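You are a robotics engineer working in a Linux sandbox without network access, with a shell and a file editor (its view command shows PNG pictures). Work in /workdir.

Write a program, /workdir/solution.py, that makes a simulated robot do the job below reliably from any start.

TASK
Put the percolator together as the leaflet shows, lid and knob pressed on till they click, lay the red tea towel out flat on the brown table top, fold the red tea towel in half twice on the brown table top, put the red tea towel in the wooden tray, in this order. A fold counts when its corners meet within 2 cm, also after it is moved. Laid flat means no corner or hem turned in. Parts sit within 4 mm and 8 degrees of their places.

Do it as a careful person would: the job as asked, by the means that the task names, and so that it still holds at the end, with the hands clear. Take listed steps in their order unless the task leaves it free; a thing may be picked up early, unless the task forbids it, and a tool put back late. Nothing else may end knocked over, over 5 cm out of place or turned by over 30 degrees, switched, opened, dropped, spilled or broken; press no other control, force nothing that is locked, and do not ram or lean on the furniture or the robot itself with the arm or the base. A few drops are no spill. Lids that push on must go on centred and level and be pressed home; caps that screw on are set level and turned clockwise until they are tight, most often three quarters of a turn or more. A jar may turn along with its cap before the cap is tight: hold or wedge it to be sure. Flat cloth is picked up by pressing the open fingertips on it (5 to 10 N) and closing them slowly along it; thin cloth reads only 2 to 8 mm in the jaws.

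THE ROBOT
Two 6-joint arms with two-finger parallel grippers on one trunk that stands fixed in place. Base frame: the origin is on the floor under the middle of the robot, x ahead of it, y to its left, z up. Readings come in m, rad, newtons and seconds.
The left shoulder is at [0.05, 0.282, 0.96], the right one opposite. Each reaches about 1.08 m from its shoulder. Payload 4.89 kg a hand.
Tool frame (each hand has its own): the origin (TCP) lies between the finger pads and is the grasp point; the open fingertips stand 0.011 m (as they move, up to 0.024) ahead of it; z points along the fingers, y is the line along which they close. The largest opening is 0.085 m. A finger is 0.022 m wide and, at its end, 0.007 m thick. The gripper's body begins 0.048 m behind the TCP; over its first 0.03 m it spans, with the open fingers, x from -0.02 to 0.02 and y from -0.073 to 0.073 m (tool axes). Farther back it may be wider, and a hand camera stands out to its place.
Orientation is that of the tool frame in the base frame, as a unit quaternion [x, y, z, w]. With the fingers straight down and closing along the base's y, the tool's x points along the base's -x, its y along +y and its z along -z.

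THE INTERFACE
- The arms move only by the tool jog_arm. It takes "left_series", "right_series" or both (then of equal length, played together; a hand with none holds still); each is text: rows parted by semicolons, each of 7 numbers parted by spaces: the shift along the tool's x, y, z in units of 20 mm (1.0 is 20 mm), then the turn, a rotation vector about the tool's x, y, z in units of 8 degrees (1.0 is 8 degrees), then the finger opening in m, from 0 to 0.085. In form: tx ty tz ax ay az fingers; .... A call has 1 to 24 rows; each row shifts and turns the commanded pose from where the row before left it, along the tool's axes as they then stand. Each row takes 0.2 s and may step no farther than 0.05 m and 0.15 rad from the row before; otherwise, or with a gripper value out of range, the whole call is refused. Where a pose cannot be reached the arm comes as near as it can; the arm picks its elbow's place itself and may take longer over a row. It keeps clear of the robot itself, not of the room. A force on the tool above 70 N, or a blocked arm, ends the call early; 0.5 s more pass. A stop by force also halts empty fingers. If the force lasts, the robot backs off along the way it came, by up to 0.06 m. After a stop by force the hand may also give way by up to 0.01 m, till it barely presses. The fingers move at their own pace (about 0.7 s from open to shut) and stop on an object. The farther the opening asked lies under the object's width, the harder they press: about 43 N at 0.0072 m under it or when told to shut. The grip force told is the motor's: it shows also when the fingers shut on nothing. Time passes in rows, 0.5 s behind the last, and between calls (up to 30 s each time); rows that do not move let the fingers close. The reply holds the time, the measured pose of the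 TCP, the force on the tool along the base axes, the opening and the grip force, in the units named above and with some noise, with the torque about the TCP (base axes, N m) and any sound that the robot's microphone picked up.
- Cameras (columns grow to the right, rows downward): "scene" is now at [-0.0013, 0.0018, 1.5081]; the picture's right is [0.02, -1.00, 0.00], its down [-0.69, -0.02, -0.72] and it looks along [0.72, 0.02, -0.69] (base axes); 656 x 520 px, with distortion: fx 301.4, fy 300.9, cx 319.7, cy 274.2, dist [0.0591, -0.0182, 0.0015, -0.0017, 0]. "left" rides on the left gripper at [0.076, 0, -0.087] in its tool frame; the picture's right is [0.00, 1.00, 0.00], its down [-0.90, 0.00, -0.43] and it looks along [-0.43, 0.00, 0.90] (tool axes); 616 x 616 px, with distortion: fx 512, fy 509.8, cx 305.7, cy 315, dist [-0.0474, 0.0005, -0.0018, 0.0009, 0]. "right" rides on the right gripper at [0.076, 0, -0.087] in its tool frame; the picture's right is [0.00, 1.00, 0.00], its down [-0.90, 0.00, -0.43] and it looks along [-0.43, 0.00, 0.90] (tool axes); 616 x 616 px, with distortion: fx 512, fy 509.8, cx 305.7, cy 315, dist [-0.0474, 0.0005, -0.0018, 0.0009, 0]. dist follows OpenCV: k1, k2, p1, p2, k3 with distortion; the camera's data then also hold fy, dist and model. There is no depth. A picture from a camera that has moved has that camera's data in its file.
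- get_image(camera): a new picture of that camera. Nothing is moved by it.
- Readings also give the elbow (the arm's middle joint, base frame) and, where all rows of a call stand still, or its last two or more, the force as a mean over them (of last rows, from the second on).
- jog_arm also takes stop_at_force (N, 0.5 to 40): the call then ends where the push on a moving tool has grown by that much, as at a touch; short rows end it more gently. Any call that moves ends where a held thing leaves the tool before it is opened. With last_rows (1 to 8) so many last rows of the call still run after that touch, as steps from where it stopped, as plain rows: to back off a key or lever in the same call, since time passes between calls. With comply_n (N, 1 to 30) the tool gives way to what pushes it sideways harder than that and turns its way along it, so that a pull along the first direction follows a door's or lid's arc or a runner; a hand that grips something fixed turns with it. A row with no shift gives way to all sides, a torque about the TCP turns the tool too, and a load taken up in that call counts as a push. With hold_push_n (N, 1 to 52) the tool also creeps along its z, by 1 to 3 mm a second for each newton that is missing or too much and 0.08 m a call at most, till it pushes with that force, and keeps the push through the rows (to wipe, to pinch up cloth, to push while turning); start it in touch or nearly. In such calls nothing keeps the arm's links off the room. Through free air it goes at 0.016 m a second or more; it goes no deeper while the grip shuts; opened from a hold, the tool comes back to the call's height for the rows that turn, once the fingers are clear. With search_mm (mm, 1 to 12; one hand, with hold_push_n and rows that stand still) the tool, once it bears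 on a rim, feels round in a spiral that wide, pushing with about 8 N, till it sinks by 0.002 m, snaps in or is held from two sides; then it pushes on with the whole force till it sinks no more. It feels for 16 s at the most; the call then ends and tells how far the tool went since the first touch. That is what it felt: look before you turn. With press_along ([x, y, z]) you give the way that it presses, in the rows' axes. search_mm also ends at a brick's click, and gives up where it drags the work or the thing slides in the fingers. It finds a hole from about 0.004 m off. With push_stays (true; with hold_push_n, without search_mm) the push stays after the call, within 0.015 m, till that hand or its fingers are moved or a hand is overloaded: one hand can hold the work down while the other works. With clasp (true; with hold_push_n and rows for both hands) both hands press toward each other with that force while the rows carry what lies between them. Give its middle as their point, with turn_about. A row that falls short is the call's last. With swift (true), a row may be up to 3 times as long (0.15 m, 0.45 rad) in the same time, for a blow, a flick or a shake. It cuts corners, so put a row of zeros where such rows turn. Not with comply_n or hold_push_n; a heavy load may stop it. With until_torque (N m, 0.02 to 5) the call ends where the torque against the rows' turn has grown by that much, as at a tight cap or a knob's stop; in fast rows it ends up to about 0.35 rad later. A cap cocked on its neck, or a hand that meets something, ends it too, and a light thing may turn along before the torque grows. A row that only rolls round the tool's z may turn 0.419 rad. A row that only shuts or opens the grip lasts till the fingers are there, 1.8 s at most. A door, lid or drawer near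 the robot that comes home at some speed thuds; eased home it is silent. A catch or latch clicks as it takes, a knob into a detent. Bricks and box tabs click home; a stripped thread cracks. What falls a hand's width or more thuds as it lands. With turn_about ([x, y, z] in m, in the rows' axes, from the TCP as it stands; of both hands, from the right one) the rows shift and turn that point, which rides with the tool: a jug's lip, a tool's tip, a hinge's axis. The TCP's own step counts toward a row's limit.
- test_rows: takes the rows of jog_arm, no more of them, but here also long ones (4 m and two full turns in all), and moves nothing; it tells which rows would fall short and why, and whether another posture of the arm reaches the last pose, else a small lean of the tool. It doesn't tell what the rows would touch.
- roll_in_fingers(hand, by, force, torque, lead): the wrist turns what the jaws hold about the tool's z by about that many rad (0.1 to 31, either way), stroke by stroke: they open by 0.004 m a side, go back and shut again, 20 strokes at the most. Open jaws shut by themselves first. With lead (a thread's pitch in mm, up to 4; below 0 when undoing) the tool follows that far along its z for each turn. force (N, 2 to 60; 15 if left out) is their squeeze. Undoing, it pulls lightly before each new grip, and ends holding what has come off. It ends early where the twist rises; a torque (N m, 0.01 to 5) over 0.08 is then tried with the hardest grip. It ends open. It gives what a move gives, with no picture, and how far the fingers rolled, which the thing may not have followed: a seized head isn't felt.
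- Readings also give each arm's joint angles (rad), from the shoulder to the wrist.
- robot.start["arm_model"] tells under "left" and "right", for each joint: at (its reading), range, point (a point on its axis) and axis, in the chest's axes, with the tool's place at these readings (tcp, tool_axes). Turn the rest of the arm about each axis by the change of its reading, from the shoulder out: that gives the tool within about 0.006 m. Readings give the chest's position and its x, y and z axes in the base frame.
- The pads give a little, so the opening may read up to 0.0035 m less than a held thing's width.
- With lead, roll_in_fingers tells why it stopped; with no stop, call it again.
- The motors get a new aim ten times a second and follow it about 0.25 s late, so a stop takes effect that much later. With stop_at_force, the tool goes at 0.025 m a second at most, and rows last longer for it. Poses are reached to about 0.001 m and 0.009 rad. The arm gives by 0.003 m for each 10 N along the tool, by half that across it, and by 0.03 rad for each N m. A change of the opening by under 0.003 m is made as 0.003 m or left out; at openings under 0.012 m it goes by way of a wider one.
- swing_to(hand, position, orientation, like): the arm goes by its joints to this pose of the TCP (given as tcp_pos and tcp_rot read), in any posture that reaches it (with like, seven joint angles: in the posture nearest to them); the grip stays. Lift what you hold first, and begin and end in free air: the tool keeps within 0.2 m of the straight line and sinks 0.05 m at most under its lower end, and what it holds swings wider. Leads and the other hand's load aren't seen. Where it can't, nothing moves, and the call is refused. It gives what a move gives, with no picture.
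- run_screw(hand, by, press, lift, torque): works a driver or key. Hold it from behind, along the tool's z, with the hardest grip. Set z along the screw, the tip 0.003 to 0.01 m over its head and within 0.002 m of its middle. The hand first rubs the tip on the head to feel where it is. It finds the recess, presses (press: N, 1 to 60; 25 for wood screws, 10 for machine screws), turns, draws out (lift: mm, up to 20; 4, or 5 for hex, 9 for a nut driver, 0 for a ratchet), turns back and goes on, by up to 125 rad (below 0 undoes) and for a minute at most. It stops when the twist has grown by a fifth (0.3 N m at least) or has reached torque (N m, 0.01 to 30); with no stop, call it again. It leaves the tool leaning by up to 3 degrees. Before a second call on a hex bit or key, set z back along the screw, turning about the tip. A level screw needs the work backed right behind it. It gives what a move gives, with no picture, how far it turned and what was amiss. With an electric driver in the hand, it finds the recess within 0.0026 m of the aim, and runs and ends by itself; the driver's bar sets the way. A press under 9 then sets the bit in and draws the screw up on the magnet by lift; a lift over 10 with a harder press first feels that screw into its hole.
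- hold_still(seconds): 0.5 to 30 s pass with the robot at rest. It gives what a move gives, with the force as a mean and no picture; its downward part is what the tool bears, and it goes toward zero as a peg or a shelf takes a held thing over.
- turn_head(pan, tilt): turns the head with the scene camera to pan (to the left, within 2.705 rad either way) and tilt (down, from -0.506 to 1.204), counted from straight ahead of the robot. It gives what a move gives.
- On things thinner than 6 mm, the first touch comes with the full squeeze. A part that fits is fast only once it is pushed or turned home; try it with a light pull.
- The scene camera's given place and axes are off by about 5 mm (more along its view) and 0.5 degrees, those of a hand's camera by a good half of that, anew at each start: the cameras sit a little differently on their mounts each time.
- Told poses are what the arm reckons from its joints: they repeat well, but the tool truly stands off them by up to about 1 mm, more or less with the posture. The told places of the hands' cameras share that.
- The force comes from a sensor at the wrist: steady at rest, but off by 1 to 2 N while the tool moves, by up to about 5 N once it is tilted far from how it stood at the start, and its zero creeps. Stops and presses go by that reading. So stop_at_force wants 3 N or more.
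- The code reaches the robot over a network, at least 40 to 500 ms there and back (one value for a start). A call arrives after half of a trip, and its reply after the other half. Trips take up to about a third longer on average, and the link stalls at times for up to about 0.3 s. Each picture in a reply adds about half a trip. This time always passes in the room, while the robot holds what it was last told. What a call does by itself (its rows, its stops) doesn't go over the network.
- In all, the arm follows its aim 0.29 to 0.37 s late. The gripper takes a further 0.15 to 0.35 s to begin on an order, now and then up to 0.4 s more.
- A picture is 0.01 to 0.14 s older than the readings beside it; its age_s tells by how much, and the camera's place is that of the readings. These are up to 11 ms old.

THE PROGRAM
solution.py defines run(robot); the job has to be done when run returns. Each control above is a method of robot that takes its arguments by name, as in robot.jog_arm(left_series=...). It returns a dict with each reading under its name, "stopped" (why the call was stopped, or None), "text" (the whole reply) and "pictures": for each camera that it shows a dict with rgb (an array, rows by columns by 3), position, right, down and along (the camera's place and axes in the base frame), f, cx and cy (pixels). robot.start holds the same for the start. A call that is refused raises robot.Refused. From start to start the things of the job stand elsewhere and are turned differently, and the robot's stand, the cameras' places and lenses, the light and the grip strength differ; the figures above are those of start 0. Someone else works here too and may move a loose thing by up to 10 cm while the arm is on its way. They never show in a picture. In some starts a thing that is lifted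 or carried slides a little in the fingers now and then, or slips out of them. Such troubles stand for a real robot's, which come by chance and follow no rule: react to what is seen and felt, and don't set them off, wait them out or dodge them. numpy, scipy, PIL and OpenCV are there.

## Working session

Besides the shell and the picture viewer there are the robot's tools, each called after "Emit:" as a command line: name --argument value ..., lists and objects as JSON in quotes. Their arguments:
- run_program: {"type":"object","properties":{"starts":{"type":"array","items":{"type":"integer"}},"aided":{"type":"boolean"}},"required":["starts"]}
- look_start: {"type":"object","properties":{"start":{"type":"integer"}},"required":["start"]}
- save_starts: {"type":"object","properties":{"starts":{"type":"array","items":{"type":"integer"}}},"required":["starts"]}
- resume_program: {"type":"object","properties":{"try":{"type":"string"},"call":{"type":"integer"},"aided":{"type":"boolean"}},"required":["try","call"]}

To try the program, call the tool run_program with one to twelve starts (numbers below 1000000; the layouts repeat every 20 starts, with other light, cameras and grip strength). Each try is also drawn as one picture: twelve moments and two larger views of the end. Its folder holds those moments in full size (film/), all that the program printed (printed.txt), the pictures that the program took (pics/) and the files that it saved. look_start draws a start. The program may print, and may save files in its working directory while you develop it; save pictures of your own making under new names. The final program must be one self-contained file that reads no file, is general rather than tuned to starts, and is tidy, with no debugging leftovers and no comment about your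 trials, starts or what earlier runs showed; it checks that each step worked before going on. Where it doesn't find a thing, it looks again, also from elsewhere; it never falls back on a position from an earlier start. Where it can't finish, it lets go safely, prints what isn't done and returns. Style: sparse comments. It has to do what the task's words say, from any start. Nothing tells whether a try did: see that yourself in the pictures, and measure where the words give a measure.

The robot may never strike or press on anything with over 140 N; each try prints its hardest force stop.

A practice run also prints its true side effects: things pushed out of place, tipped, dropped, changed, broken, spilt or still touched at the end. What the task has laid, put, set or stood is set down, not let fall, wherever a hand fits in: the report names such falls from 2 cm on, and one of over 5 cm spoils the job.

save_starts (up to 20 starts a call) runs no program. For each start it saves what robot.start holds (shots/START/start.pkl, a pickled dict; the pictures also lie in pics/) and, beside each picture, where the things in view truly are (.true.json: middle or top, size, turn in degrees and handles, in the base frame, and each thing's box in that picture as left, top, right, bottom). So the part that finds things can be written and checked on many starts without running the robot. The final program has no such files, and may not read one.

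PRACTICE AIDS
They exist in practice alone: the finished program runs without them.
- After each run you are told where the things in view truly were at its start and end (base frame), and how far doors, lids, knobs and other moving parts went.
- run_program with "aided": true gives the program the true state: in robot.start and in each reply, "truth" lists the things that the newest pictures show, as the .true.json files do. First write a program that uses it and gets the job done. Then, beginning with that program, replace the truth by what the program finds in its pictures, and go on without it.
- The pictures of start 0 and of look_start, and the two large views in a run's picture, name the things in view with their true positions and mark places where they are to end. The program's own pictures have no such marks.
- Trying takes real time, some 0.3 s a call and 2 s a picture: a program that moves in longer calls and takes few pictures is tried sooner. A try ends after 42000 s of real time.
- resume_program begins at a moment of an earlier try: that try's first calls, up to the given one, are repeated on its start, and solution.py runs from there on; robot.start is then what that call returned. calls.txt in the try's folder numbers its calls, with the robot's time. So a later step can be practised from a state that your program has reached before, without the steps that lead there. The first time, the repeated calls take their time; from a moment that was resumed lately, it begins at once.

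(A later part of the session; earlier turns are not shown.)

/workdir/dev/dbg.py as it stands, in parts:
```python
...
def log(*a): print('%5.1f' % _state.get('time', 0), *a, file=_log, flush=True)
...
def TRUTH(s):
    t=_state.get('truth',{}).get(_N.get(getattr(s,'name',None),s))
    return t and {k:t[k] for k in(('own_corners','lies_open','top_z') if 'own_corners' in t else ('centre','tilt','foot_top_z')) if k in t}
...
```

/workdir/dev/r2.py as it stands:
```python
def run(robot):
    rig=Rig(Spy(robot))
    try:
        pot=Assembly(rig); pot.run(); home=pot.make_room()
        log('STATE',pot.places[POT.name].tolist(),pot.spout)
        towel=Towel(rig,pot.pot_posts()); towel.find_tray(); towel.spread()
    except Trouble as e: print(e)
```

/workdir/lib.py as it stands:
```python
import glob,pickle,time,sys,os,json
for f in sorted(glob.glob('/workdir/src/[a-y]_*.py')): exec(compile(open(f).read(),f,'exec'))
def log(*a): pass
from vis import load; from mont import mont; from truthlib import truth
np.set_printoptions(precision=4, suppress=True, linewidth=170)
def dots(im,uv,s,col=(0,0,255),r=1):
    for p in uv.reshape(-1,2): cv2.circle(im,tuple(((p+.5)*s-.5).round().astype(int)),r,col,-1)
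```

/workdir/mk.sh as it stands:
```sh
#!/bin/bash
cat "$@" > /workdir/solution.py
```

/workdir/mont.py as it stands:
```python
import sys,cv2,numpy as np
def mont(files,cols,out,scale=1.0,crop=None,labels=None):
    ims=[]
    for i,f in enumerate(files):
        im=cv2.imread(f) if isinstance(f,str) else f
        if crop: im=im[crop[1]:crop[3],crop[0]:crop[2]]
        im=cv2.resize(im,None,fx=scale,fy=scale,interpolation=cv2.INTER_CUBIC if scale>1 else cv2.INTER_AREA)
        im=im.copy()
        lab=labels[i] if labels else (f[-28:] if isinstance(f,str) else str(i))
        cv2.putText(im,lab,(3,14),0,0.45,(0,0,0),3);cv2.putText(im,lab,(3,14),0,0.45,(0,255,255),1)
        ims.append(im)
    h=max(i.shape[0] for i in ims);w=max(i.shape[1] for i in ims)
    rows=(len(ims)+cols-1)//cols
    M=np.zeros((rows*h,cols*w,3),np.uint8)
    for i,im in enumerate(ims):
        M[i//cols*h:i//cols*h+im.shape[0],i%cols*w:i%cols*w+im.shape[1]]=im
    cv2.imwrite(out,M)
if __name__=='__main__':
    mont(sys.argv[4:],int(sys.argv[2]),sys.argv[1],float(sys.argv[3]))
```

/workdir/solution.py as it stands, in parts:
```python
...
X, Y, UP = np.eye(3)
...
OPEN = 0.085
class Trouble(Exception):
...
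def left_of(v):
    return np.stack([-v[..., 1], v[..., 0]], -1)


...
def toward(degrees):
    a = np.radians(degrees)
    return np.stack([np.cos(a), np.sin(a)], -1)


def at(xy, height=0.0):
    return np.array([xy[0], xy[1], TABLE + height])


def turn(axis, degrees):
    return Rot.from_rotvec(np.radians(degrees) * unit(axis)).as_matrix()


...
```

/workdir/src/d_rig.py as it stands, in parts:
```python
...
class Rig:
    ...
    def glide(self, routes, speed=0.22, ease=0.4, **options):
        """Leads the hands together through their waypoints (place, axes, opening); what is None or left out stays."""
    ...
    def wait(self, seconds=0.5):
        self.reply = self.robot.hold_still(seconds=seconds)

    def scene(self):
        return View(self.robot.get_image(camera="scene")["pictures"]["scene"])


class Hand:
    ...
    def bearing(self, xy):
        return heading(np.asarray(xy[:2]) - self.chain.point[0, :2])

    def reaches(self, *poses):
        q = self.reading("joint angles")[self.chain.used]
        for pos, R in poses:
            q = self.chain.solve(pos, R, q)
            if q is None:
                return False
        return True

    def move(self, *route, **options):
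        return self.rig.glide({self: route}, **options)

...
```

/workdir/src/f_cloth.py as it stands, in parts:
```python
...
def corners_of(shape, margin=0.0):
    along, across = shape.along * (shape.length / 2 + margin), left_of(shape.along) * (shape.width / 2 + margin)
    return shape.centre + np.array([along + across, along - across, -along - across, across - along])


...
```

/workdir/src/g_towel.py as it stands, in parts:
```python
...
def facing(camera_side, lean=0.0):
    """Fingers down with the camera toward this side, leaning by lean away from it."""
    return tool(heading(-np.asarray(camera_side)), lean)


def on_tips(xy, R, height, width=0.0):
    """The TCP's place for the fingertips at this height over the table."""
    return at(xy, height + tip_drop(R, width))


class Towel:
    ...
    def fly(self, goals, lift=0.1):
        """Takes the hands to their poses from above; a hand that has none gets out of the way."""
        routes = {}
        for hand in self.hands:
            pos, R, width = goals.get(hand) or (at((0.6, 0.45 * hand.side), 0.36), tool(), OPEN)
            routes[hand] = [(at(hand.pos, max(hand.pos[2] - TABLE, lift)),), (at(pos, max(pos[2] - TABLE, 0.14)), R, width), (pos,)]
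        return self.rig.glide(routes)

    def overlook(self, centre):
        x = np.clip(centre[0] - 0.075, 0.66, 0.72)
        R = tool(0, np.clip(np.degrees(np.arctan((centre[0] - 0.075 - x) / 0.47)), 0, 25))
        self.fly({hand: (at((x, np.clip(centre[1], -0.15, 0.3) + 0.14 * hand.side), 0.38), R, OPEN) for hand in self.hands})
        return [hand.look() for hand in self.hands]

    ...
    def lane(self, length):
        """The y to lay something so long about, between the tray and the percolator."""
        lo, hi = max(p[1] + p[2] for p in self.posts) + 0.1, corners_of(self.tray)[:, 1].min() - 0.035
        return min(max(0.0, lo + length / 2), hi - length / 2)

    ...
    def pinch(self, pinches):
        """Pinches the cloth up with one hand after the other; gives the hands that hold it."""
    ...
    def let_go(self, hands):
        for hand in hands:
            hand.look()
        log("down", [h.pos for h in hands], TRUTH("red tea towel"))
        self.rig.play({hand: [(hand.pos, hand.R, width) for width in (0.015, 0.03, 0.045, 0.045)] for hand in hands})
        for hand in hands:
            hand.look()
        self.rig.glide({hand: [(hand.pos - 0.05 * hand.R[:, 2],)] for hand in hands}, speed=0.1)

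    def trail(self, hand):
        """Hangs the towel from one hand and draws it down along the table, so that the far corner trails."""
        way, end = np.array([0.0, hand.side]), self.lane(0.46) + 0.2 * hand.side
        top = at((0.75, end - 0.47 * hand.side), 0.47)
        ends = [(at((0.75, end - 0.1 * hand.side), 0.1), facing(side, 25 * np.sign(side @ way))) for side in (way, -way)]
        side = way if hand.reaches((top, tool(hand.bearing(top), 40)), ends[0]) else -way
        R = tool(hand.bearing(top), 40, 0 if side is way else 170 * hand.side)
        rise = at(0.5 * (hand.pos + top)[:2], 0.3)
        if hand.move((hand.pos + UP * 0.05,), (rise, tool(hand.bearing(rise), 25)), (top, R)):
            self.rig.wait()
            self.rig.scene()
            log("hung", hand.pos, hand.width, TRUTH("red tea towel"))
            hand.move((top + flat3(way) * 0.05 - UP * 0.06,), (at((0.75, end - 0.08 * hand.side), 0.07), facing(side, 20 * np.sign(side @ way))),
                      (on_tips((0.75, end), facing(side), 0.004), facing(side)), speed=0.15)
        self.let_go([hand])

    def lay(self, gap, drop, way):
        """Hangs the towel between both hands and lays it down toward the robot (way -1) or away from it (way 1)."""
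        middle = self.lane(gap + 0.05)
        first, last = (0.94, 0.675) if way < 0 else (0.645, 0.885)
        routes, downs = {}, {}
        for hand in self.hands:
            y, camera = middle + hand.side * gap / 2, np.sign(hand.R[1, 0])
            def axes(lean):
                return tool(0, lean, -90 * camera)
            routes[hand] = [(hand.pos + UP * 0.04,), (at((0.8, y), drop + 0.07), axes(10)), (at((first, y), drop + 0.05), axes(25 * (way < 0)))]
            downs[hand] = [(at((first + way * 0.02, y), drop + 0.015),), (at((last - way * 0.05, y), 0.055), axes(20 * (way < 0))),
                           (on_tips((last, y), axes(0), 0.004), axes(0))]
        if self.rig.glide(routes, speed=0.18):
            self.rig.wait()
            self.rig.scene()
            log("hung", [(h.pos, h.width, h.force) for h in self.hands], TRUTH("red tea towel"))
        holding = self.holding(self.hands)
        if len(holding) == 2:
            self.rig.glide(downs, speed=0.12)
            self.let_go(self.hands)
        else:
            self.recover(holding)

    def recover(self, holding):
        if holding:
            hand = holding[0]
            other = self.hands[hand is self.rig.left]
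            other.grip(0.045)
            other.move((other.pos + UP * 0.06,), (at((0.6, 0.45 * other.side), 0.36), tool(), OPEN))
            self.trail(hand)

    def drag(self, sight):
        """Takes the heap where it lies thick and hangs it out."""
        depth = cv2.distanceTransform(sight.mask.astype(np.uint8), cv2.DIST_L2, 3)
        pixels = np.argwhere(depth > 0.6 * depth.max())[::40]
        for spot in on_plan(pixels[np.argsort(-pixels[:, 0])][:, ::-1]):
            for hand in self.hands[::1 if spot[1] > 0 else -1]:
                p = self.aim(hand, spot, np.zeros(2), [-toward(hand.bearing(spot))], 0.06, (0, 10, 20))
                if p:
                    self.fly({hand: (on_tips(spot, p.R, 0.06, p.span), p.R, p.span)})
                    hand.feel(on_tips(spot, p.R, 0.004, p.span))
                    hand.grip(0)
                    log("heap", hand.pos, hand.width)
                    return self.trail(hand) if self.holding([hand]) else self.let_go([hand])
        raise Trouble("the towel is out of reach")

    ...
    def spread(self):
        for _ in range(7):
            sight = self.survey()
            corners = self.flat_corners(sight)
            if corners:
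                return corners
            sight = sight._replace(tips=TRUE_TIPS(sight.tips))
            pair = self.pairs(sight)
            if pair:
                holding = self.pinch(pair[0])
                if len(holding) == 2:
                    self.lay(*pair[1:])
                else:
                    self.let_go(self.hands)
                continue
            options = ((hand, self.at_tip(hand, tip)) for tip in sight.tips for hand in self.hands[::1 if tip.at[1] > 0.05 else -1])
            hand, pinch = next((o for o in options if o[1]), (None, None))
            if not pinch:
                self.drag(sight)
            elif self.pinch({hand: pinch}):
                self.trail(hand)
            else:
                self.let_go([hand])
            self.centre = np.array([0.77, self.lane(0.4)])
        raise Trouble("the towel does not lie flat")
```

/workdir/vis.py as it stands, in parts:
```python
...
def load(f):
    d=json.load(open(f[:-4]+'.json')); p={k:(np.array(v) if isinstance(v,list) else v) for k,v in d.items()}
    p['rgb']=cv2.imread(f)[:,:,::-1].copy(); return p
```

```bash
cd /workdir && python3 - <<'E'
s=open('src/g_towel.py').read()
a,b=s.index('    def trail(self, hand):'),s.index('    def lay(self')
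s=s[:a]+'''    def trail(self, hand, ahead=1):
        """Hangs the towel from one hand and draws it down along the table, so that the farthest corner trails."""
        start = min(0.19, corners_of(self.tray)[:, 1].min() - 0.05)
        R = facing((0, -ahead))
        rise, top, low, end = (hand.leaning(at(xy, height), R) for xy, height in (
            ((0.8, (hand.pos[1] + start) / 2), 0.32), ((0.74, start), 0.47), ((0.74, start - 0.39), 0.07), ((0.74, start - 0.45), 0.03)))
        if hand.move((hand.pos + UP * 0.05,), rise, top):
            self.rig.wait()
            self.rig.scene()
            log("hung", hand.pos, hand.width, TRUTH("red tea towel"))
            hand.move((top[0] - Y * 0.04 - UP * 0.055,), low, (on_tips(end[0], end[1], 0.003, 0.045), end[1]), speed=0.15)
        self.let_go([hand])

'''+s[b:]
s=s.replace('''                self.trail(hand)
            else:
                self.let_go([hand])
            self.centre''','''                self.trail(hand, np.sign(pinch.R[:2, 0] @ (pinch.spot - sight.centre)))
            else:
                self.let_go([hand])
            self.centre''')
s=s.replace('''        self.fly({hand: (at((x, np.clip(centre[1], -0.15, 0.3) + 0.14 * hand.side), 0.38), R, OPEN) for hand in self.hands})''',
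'''        y = np.clip(centre[1], -0.15, 0.25)
        self.fly({hand: (*hand.leaning(at((x, y + 0.14 * hand.side), 0.38), R), OPEN) for hand in self.hands})''')
s=s.replace("self.centre = np.array([0.77, self.lane(0.4)])\n        raise","raise").replace('''            raise Trouble("the towel does not lie flat")''','''        raise Trouble("the towel does not lie flat")''')
s=s.replace('''        self.rig.glide({hand: [(hand.pos - 0.05 * hand.R[:, 2],)] for hand in hands}, speed=0.1)
''','''        self.rig.glide({hand: [(hand.pos - 0.05 * hand.R[:, 2],)] for hand in hands}, speed=0.1)
        self.centre = np.array([0.77, self.lane(0.4)])
''')
s=s.replace("for hand in self.hands[::1 if tip.at[1] > 0.05 else -1])","for hand in self.hands[::-1])")
s=s.replace("for hand in self.hands[::1 if spot[1] > 0 else -1]:","for hand in self.hands[::-1]:")
open('src/g_towel.py','w').write(s)
s=open('src/d_rig.py').read()
s=s.replace('''    def move(self, *route''','''    def leaning(self, pos, R):
        """The pose, with the fingers tipped away from the shoulder as far as the reach asks."""
        axis = np.r_[-left_of(toward(self.bearing(pos))), 0]
        tipped = [turn(axis, lean) @ R for lean in range(0, 50, 8)]
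        return pos, next((T for T in tipped if self.reaches((pos, T))), tipped[-1])

    def move(self, *route''')
open('src/d_rig.py','w').write(s)
E
tail -25 src/g_towel.py; ./mk.sh src/[a-g]_*.py dev/dbg.py dev/r2.py; python3 -m pyflakes solution.py 2>/dev/null; python3 - <<'E'
exec(open('/workdir/lib.py').read())
st=pickle.load(open('/workdir/shots/0/start.pkl','rb'))
class Rb: start=st
rig=Rig(Rb)
for hand in (rig.left,rig.right):
  for ahead in (1,-1):
    print(hand.name,ahead,[hand.leaning(at(xy,h),facing((0,-ahead)))[1][:,2].round(2) for xy,h in (((0.8,0.1),0.32),((0.74,0.19),0.47),((0.74,-0.2),0.07),((0.74,-0.3),0.03))])
E
```

```text
    def spread(self):
        for _ in range(7):
            sight = self.survey()
            corners = self.flat_corners(sight)
            if corners:
                return corners
            sight = sight._replace(tips=TRUE_TIPS(sight.tips))
            pair = self.pairs(sight)
            if pair:
                holding = self.pinch(pair[0])
                if len(holding) == 2:
                    self.lay(*pair[1:])
                else:
                    self.let_go(self.hands)
                continue
            options = ((hand, self.at_tip(hand, tip)) for tip in sight.tips for hand in self.hands[::-1])
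            hand, pinch = next((o for o in options if o[1]), (None, None))
            if not pinch:
                self.drag(sight)
            elif self.pinch({hand: pinch}):
                self.trail(hand, np.sign(pinch.R[:2, 0] @ (pinch.spot - sight.centre)))
            else:
                self.let_go([hand])
        raise Trouble("the towel does not lie flat")
left 1 [array([ 0.,  0., -1.]), array([ 0.,  0., -1.]), array([ 0.1 , -0.09, -0.99]), array([ 0.28, -0.3 , -0.91])]
left -1 [array([ 0.,  0., -1.]), array([ 0.,  0., -1.]), array([ 0.1 , -0.09, -0.99]), array([ 0.28, -0.3 , -0.91])]
right 1 [array([ 0.23,  0.16, -0.96]), array([ 0.39,  0.35, -0.85]), array([ 0.,  0., -1.]), array([ 0.,  0., -1.])]
right -1 [array([ 0.23,  0.16, -0.96]), array([ 0.39,  0.35, -0.85]), array([ 0.,  0., -1.]), array([ 0.,  0., -1.])]
```

```bash
cd /workdir && sed -i 's/for _ in range(7):/for _ in range(5):/' src/g_towel.py && ./mk.sh src/[a-g]_*.py dev/dbg.py dev/r2.py
```

```text
(no output)
```

Emit:
run_program --starts '[43,53,55,56]' --aided true

```text
start 43: the program ran to its end; ended at 107 s after 66 calls; force stops 0; side effects: none; picture: runs/010_start43/film.png
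truly, at the start (base frame, m): percolator pot middle [0.928, -0.189, 0.802], turned -78.0 degrees; pump stem middle [0.8, -0.069, 0.798], turned -72.0 degrees; grounds basket middle [0.894, -0.329, 0.759], turned -173.0 degrees; spreader disc middle [0.698, -0.061, 0.747], turned -41.0 degrees; percolator lid middle [0.686, -0.38, 0.754], turned -41.0 degrees; lid knob middle [0.809, -0.163, 0.753], turned -136.0 degrees; red tea towel middle [0.848, 0.129, 0.758], its own corners [[0.765, 0.14, 0.741], [0.853, 0.179, 0.741], [0.994, 0.188, 0.741], [0.893, 0.044, 0.741]], 29% lying open; wooden tray inside top [0.886, 0.357, 0.744], turned -92.0 degrees; wooden tray middle [0.886, 0.357, 0.755], turned -92.0 degrees
truly, at the end (base frame, m): percolator pot middle [0.927, -0.189, 0.802], turned -78.0 degrees; percolator lid middle [0.927, -0.186, 0.874], turned -37.0 degrees; lid knob middle [0.809, -0.163, 0.753], turned -136.0 degrees; red tea towel middle [0.848, 0.129, 0.758], its own corners [[0.765, 0.14, 0.741], [0.853, 0.179, 0.741], [0.994, 0.188, 0.741], [0.893, 0.044, 0.741]], 29% lying open; brown table top top [0.91, 0.1, 0.74], turned -90.0 degrees; wooden tray inside top [0.886, 0.357, 0.744], turned -92.0 degrees; wooden tray middle [0.886, 0.357, 0.755], turned -92.0 degrees; leaflet middle [1.115, -0.338, 0.873], turned -88.0 degrees
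the lid was not found standing on the table

start 53: the program crashed; ended at 301 s after 189 calls; force stops 0; side effects: none; picture: runs/010_start53/film.png
truly, at the start (base frame, m): percolator pot middle [0.844, -0.103, 0.802], turned -6.0 degrees; pump stem middle [0.876, 0.006, 0.798], turned 115.0 degrees; grounds basket middle [0.672, -0.21, 0.759], turned -80.0 degrees; spreader disc middle [0.84, -0.289, 0.747], turned -16.0 degrees; percolator lid middle [0.677, -0.072, 0.754], turned 78.0 degrees; lid knob middle [0.695, -0.29, 0.753], turned -128.0 degrees; red tea towel middle [0.938, 0.18, 0.758], its own corners [[0.842, 0.189, 0.741], [0.946, 0.221, 0.741], [1.087, 0.255, 0.741], [0.928, 0.081, 0.741]], 31% lying open; brown table top top [0.91, 0.2, 0.74], turned -90.0 degrees; wooden tray inside top [0.823, 0.461, 0.744], turned -115.0 degrees; wooden tray middle [0.823, 0.461, 0.755], turned -115.0 degrees
truly, at the end (base frame, m): red tea towel middle [0.755, 0.134, 0.762], its own corners [[0.864, 0.23, 0.741], [0.752, 0.154, 0.772], [0.67, 0.077, 0.747], [0.75, 0.245, 0.755]], 24% lying open; brown table top top [0.91, 0.2, 0.74], turned -90.0 degrees; wooden tray inside top [0.823, 0.461, 0.744], turned -115.0 degrees; wooden tray middle [0.823, 0.461, 0.755], turned -115.0 degrees
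Traceback (most recent call last):
  File "solution.py", line 1153, in run
    towel=Towel(rig,pot.pot_posts()); towel.find_tray(); towel.spread()
                                                         ~~~~~~~~~~~~^^
  File "solution.py", line 1116, in spread
    elif self.pinch({hand: pinch}):
         ~~~~~~~~~~^^^^^^^^^^^^^^^
  File "solution.py", line 987, in pinch
    self.rig.play({hand: [(start + flat3(p.sweep) * max(0, s - 0.2 * (s < 1)), p.R, p.span * (1 - s)) for s in shares]},
    ~~~~~~~~~~~~~^^^^^^^^^^^^^^^^^^^^^^^^^^^^^^^^^^^^^^^^^^^^^^^^^^^^^^^^^^^^^^^^^^^^^^^^^^^^^^^^^^^^^^^^^^^^^^^^^^^^^^^
  File "solution.py", line 345, in play
    self.reply = self.robot.jog_arm(**series, **options)
                 ~~~~~~~~~~~~~~~~~~^^^^^^^^^^^^^^^^^^^^^
  File "solution.py", line 1136, in g
    r=f(**kw); s.n+=1
Refused: row 1 steps farther than a row can; nothing moved

start 55: the program ran to its end; ended at 315 s after 183 calls; force stops 0; side effects: none; picture: runs/010_start55/film.png
truly, at the start (base frame, m): percolator pot middle [0.802, -0.204, 0.802], turned 174.0 degrees; pump stem middle [0.657, 0.053, 0.798], turned -151.0 degrees; grounds basket middle [0.888, -0.45, 0.759], turned -70.0 degrees; spreader disc middle [0.685, -0.053, 0.747], turned 28.0 degrees; percolator lid middle [0.725, -0.394, 0.754], turned 33.0 degrees; lid knob middle [0.671, -0.207, 0.753], turned -172.0 degrees; red tea towel middle [0.901, 0.158, 0.759], its own corners [[0.801, 0.152, 0.741], [0.894, 0.202, 0.741], [1.053, 0.233, 0.741], [0.909, 0.085, 0.741]], 28% lying open; brown table top top [0.91, 0.1, 0.74], turned -90.0 degrees; wooden tray inside top [0.802, 0.432, 0.744], turned -86.0 degrees
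truly, at the end (base frame, m): percolator pot middle [0.802, -0.459, 0.802], turned 173.0 degrees; red tea towel middle [0.756, -0.047, 0.75], its own corners [[0.739, -0.283, 0.751], [0.668, -0.179, 0.741], [0.812, 0.169, 0.741], [0.736, 0.05, 0.747]], 46% lying open; brown table top top [0.91, 0.1, 0.74], turned -90.0 degrees; wooden tray middle [0.802, 0.432, 0.755], turned -86.0 degrees; leaflet middle [1.071, -0.315, 0.873], turned -91.0 degrees
the towel does not lie flat

start 56: the program ran to its end; ended at 278 s after 173 calls; force stops 0; side effects: none; picture: runs/010_start56/film.png
truly, at the start (base frame, m): percolator pot middle [0.821, -0.121, 0.802], turned -7.0 degrees; pump stem middle [0.646, -0.084, 0.798], turned -56.0 degrees; grounds basket middle [0.794, -0.273, 0.759], turned 162.0 degrees; spreader disc middle [0.901, -0.367, 0.747], turned 55.0 degrees; percolator lid middle [0.67, -0.258, 0.754], turned -27.0 degrees; lid knob middle [0.769, -0.405, 0.753], turned 76.0 degrees; red tea towel middle [0.88, 0.064, 0.756], its own corners [[0.806, 0.121, 0.741], [0.907, 0.094, 0.743], [1.058, 0.054, 0.741], [0.842, -0.041, 0.741]], 31% lying open; brown table top top [0.91, 0.1, 0.74], turned -90.0 degrees; wooden tray inside top [0.894, 0.363, 0.744], turned -64.0 degrees; wooden tray middle [0.894, 0.363, 0.755], turned -64.0 degrees
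truly, at the end (base frame, m): red tea towel middle [0.749, -0.137, 0.755], its own corners [[0.693, -0.102, 0.741], [0.776, 0.057, 0.746], [0.759, -0.099, 0.743], [0.716, -0.223, 0.741]], 37% lying open; brown table top top [0.91, 0.1, 0.74], turned -90.0 degrees; wooden tray inside top [0.894, 0.363, 0.744], turned -64.0 degrees; wooden tray middle [0.894, 0.363, 0.755], turned -64.0 degrees; leaflet middle [1.063, -0.286, 0.873], turned -89.0 degrees
the towel does not lie flat
```

```bash
cd /workdir; cat > lg.sh <<'E'
#!/bin/bash
# lg.sh run from-pattern
sed -n "/${2:-.}/,\$p" runs/$1/log.txt | grep -v "  pic " | grep -v "force on the tool changed by as much" | sed "s/array//g; s/np.float64//g; s/'own_corners'/K/; s/'lies_open'/open/; s/'top_z'/top/; s/  */ /g; s/0\.\([0-9][0-9][0-9]\)[0-9]*/.\1/g" | cut -c1-${3:-260}
E
chmod +x lg.sh; ./lg.sh 010_start43 "== lid"; ./lg.sh 010_start55 "== knob"
```

```text
 65.7 == lid
 69.3 locate lid 0.02 [ .685 -.380 .740] 0.96
 72.4 down [-.305 -.301 -.546] [1.2 1.2 0.5]
 77.4 !! 47 ['stopped in row 13 (right hand): the held thing left the tool; the commanded pose is now the measured one']
 81.5 locate lid None [ .917 -.195 0.74 ] 0.56
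 81.5 locate pot None [ 1.0409 -.387 0.74 ] 0.24
 84.0 locate lid None [ 1.0432 -.146 0.74 ] 0.38
 84.0 locate pot None [ .928 -.186 .740] 0.44
 86.8 locate lid None [ .920 -.193 0.74 ] 0.26
 86.8 locate pot None [ .927 -.186 0.74 ] 0.4
 89.9 locate lid None [ .917 -.182 0.74 ] 0.25
 89.9 locate pot None [ .926 -.187 .740] 0.39
 92.5 locate lid None [ .916 -.181 0.74 ] 0.31
 92.5 locate pot None [ .927 -.187 0.74 ] 0.52
 95.6 locate lid None [ .920 -.170 0.74 ] 0.43
 95.6 locate pot None [0. 0. 0.] 0.0
100.4 locate lid None [ .916 -.194 0.74 ] 0.36
100.4 locate pot None [ 1.0373 -.395 0.74 ] 0.24
103.1 locate lid None [ .922 -.196 0.74 ] 0.43
103.1 locate pot None [ 1.0174 -.385 0.74 ] 0.15
106.6 locate lid None [ .916 -.186 0.74 ] 0.22
106.6 locate pot None [ .927 -.186 .740] 0.39
100.9 == knob
103.9 locate knob 0.02 [ .671 -.206 .740] 0.98
107.4 down [ .557 -.192 -.647] [ 0.3 0. -0.1]
112.5 held [ .660 -.539 .925] [-.671 .110 .121] 0.89
112.5 locate pot .012 [ .805 -.204 .858] 1.0
118.1 in [ -.179 .196 137.6014] [0. 0.3 1.1]
119.9 press 20 [ .806 -.203 .912] [-2.8 -0.5 19.8] .029
121.8 !! 74 ['heard: snap']
121.8 press 35 [ .806 -.203 .911] [-5.6 -1.2 34.5] .029
127.9 seated [ .197 .148 137.3288] 0.84 {'centre': [.805, -.204, 0.89], 'tilt': 0, 'foot_top_z': [.877, .903]}
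130.9 edge -.572
133.8 locate pot 0.02 [ .806 -.204 .858] 0.77
140.3 pull True [ 0.3 0.3 -2.5] [-.038 .527 -.200]
145.4 slid [ 0.3 1. -3.4] [ -.638 -255.2725 -.000]
149.7 locate pot 0.01 [ .805 -.459 .858] 0.77
149.7 seated [ .214 .046 137.2748] 0.81 {'centre': [.804, -0.46, 0.89], 'tilt': 0, 'foot_top_z': [.877, .903]}
149.7 STATE [.805, -.459, 0.74] 354
149.7 tray Oblong(centre=([.798, .435]), along=([1., 0.]), length=0.29, width=0.22) .595
154.1 tray Oblong(centre=([.813, .423]), along=([.994, .104]), length=0.29, width=0.22) .624
158.0 sight True [.934 .154 ] [([1.055, .222], 100, (-0.3)), ([0.79, .205], 90, (-0.75)), ([.919, .068], 121, (-1.39)), ([.779, .167], 114, (-2.52))] {K: [[.801, .152, .741], [.894, .202, .741], [1.053, .233, .741], [.909, .085, .741]], open: 0.28, top: .798}
158.0 flat? Oblong(centre=([.921, .143]), along=([.996, .083]), length=(.279), width=(.147)) .712
168.2 heap [1.0119 .182 .768] 0.0
168.2 down [([1.0119, .182, .768])] {K: [[.801, .152, .741], [.894, .202, .741], [1.051, .263, .744], [.927, .068, .741]], open: 0.29, top: 0.8}
177.3 sight True [.943 .161] [([1.051, .254], 90, (0.69)), ([0.79, .204], 103, (-0.68)), ([.945, .059], 117, (-1.5)), ([.783, .162], 114, (-1.81))] {K: [[.801, .152, .741], [.894, .202, .741], [1.051, .254, .741], [.927, .068, .741]], open: 0.3, top: .798}
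177.3 flat? Oblong(centre=([.928, .145]), along=([.985 , .172]), length=(.287), width=(.172)) .647
190.7 heap [1.0165 .172 .768 ] .002
196.9 hung [.741 .188 1.2083] .002 {K: [[.706, .118, .834], [.731, .147, .881], [.714, 0.2, 1.128], [.691, .176, 1.059]], open: 0.1, top: 1.209}
202.6 down [([ .740, -.260, .774])] {K: [[.693, 0.01, .741], [.795, -.018, .741], [.711, -.236, .773], [.701, -.175, .758]], open: 0.3, top: .778}
212.1 sight True [ .743 -.150] [([.671, -.314], 99, (0.36)), ([.834, -.043], 100, (0.35)), ([.692, .009], 83, (0.12)), ([.668, -.237], 101, (-0.97))] {K: [[.692, 0.01, .741], [.794, -.018, .741], [.665, -.231, .754], [.697, -.169, .758]], open: 0.32, top: .789
212.1 flat? Oblong(centre=([ .747, -.158]), along=([.113, .993]), length=(.328), width=(.146)) .759
219.8 touch right [ .714 -.009 .765] [ 0.3 -0.3 1.3]
229.0 pinch right [ .714 -.009 .765] [-1.2 -0.9 8. ] .002
230.2 lifted [ .713 -.009 .771] .002 {K: [[.694, .009, .759], [.793, -.017, .741], [.665, -.229, .752], [.699, -.165, .761]], open: 0.3, top: 0.79}
238.4 hung [.738 .191 1.2085] .002 {K: [[.745, .174, 1.191], [.724, .202, 1.133], [.787, .255, .776], [.711, .226, .854]], open: 0.12, top: 1.208}
244.3 down [([ .739, -.261, .768 ])] {K: [[0.74, -.285, .757], [.655, -.176, .742], [0.79, .183, .741], [.735, .051, .746]], open: 0.48, top: .776}
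252.9 sight True [ .746 -.037] [([0.79, .183], 87, (0.56)), ([.654, -.177], 95, (0.44)), ([.748, -0.29], 70, (-0.74))] {K: [[.744, -.283, .757], [.655, -.176, .742], [.789, .183, .741], [.735, 0.05, .745]], open: 0.49, top: .776}
252.9 flat? Oblong(centre=([ .734, -.044]), along=([.258, .965]), length=(.466), width=(.174)) .693
252.9 pair [.790 .183 ] [ .654 -.176] False .312 -1
262.5 touch left [.790 .153 .765] [-1. 0.3 1.3]
265.7 pinch left [.801 .141 .766] [-1.6 2.7 6.8] .006
267.0 lifted [.801 .141 .771] .002 {K: [[.743, -.283, .756], [.654, -.176, .742], [.815, .154, .744], [.735, 0.05, .746]], open: 0.48, top: .777}
270.8 touch right [ .671 -.151 .765] [-0.2 0. 1.3]
274.2 pinch right [ .685 -.148 .765] [-2.4 0.2 7.2] 0.0
275.4 lifted [ .686 -.148 .771] 0.0 {K: [[.743, -.284, .756], [.655, -.172, .741], [.815, .155, .744], [.735, 0.05, .746]], open: 0.46, top: .777}
275.4 down [([.801, .142 , .772 ]), ([ .686, -.148, .771])] {K: [[.743, -.284, .756], [.655, -.172, .741], [.815, .155, .744], [.735, 0.05, .746]], open: 0.46, top: .777}
286.9 sight True [ .749 -.038] [([.807, .175], 90, (0.27)), ([.656, -.174], 80, (0.14)), ([.744, -.288], 75, (-0.35)), ([0.71, -.233], 133, (-2.59))] {K: [[.741, -.285, .751], [.656, -.173, .741], [.804, .174, .742], [.735, 0.05, .746]], open: 0.48, top: .778}
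286.9 flat? Oblong(centre=([ .737, -.047]), along=([.260, .965]), length=(.461), width=(.167)) .704
286.9 pair [.806 .175] [ .655 -.173] False .311 -1
296.9 touch left [.798 .146 .765] [-0.9 0.4 1.7]
299.9 pinch left [.805 .133 .765] [-1.9 1.8 8. ] .001
301.2 lifted [.804 .133 .771] .001 {K: [[.741, -.284, .751], [.656, -.174, .741], [.822, 0.15, .749], [.736, 0.05, .747]], open: 0.46, top: .778}
305.0 touch right [ .680 -.155 .765] [-0.1 -0.1 1.8]
308.2 pinch right [ .695 -.157 .765] [-2.5 -1. 8.3] 0.0
309.4 !! 176 ['stopped in row 2 (right hand): the held thing left the tool; the commanded pose is now the measured one']
309.4 lifted [ .694 -.157 .770] 0.0 {K: [[0.74, -.284, .752], [.665, -.174, .741], [.822, 0.15, .749], [.736, 0.05, .747]], open: 0.44, top: .778}
309.4 down [([.804, .133, .771]), ([ .694, -.157, .770])] {K: [[0.74, -.284, .752], [.665, -.174, .741], [.822, 0.15, .749], [.736, 0.05, .747]], open: 0.44, top: .778}
```

View /workdir/runs/010_start43/film.png

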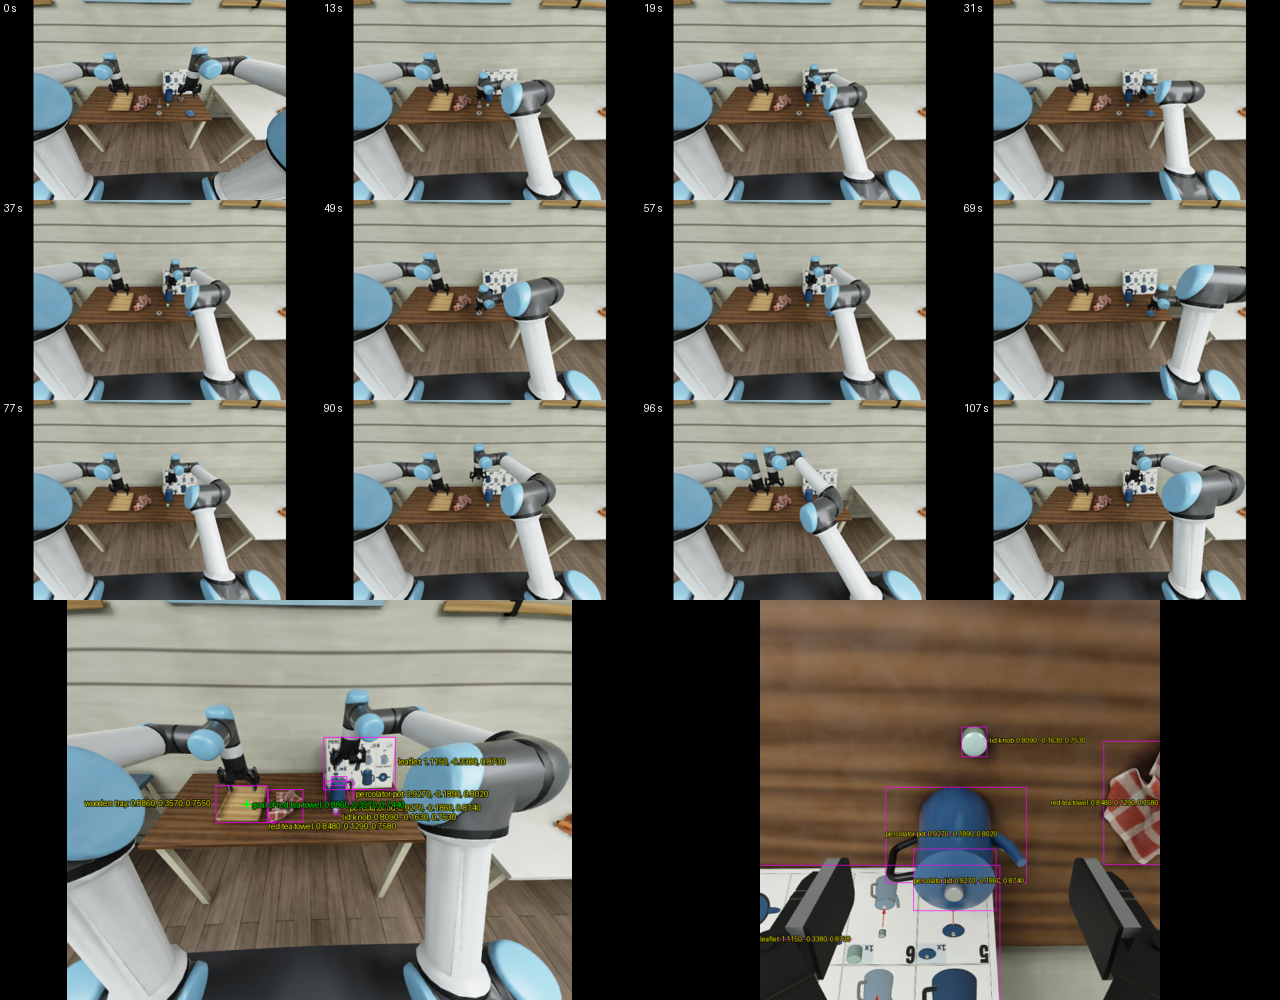

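```bash
cd /workdir && cat > tp.py <<'E'
# tp.py run [first pic call no] [scale]: montage of the towel-stage pictures
import sys,glob
from mont import mont
import cv2
run='runs/'+sys.argv[1]; lo=int(sys.argv[2]); hi=int(sys.argv[3]); sc=float(sys.argv[4]) if len(sys.argv)>4 else 0.33
fs=[f for f in sorted(glob.glob(run+'/pics/*.png')) if lo<=int(f.split('/')[-1][:3])<=hi]
mont([cv2.resize(cv2.imread(f),(616,616)) for f in fs],int(1450/(616*sc)),'v/a.png',sc,labels=[f.split('/')[-1][:-4] for f in fs])
E
grep -n "pic" runs/010_start55/log.txt | tail -42 | awk '{printf "%s %s %s | ",$1,$3,$4}'; python3 tp.py 010_start55 95 200
```

```text
77:130.9 81 right | 79:133.8 83 right | 83:149.7 92 right | 85:149.7 93 right | 88:149.7 94 scene | 90:154.1 96 left | 92:158.0 98 left | 93:158.0 99 right | 97:168.2 103 left | 99:171.8 105 left | 100:177.3 108 left | 101:177.3 109 right | 105:196.9 115 scene | 107:202.6 117 left | 109:206.0 119 left | 110:212.1 122 left | 111:212.1 123 right | 114:216.2 125 right | 118:230.2 130 right | 120:238.4 134 scene | 122:244.3 136 right | 124:247.0 138 right | 125:252.9 141 left | 126:252.9 142 right | 130:258.9 144 left | 134:267.0 149 left | 136:267.0 150 right | 140:275.4 155 right | 142:275.4 156 left | 143:275.4 157 right | 145:279.6 159 left | 146:279.6 160 right | 147:286.9 163 left | 148:286.9 164 right | 152:293.4 166 left | 156:301.2 171 left | 158:301.2 172 right | 163:309.4 177 right | 165:309.4 178 left | 166:309.4 179 right | 168:312.5 181 left | 169:312.5 182 right | 
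```

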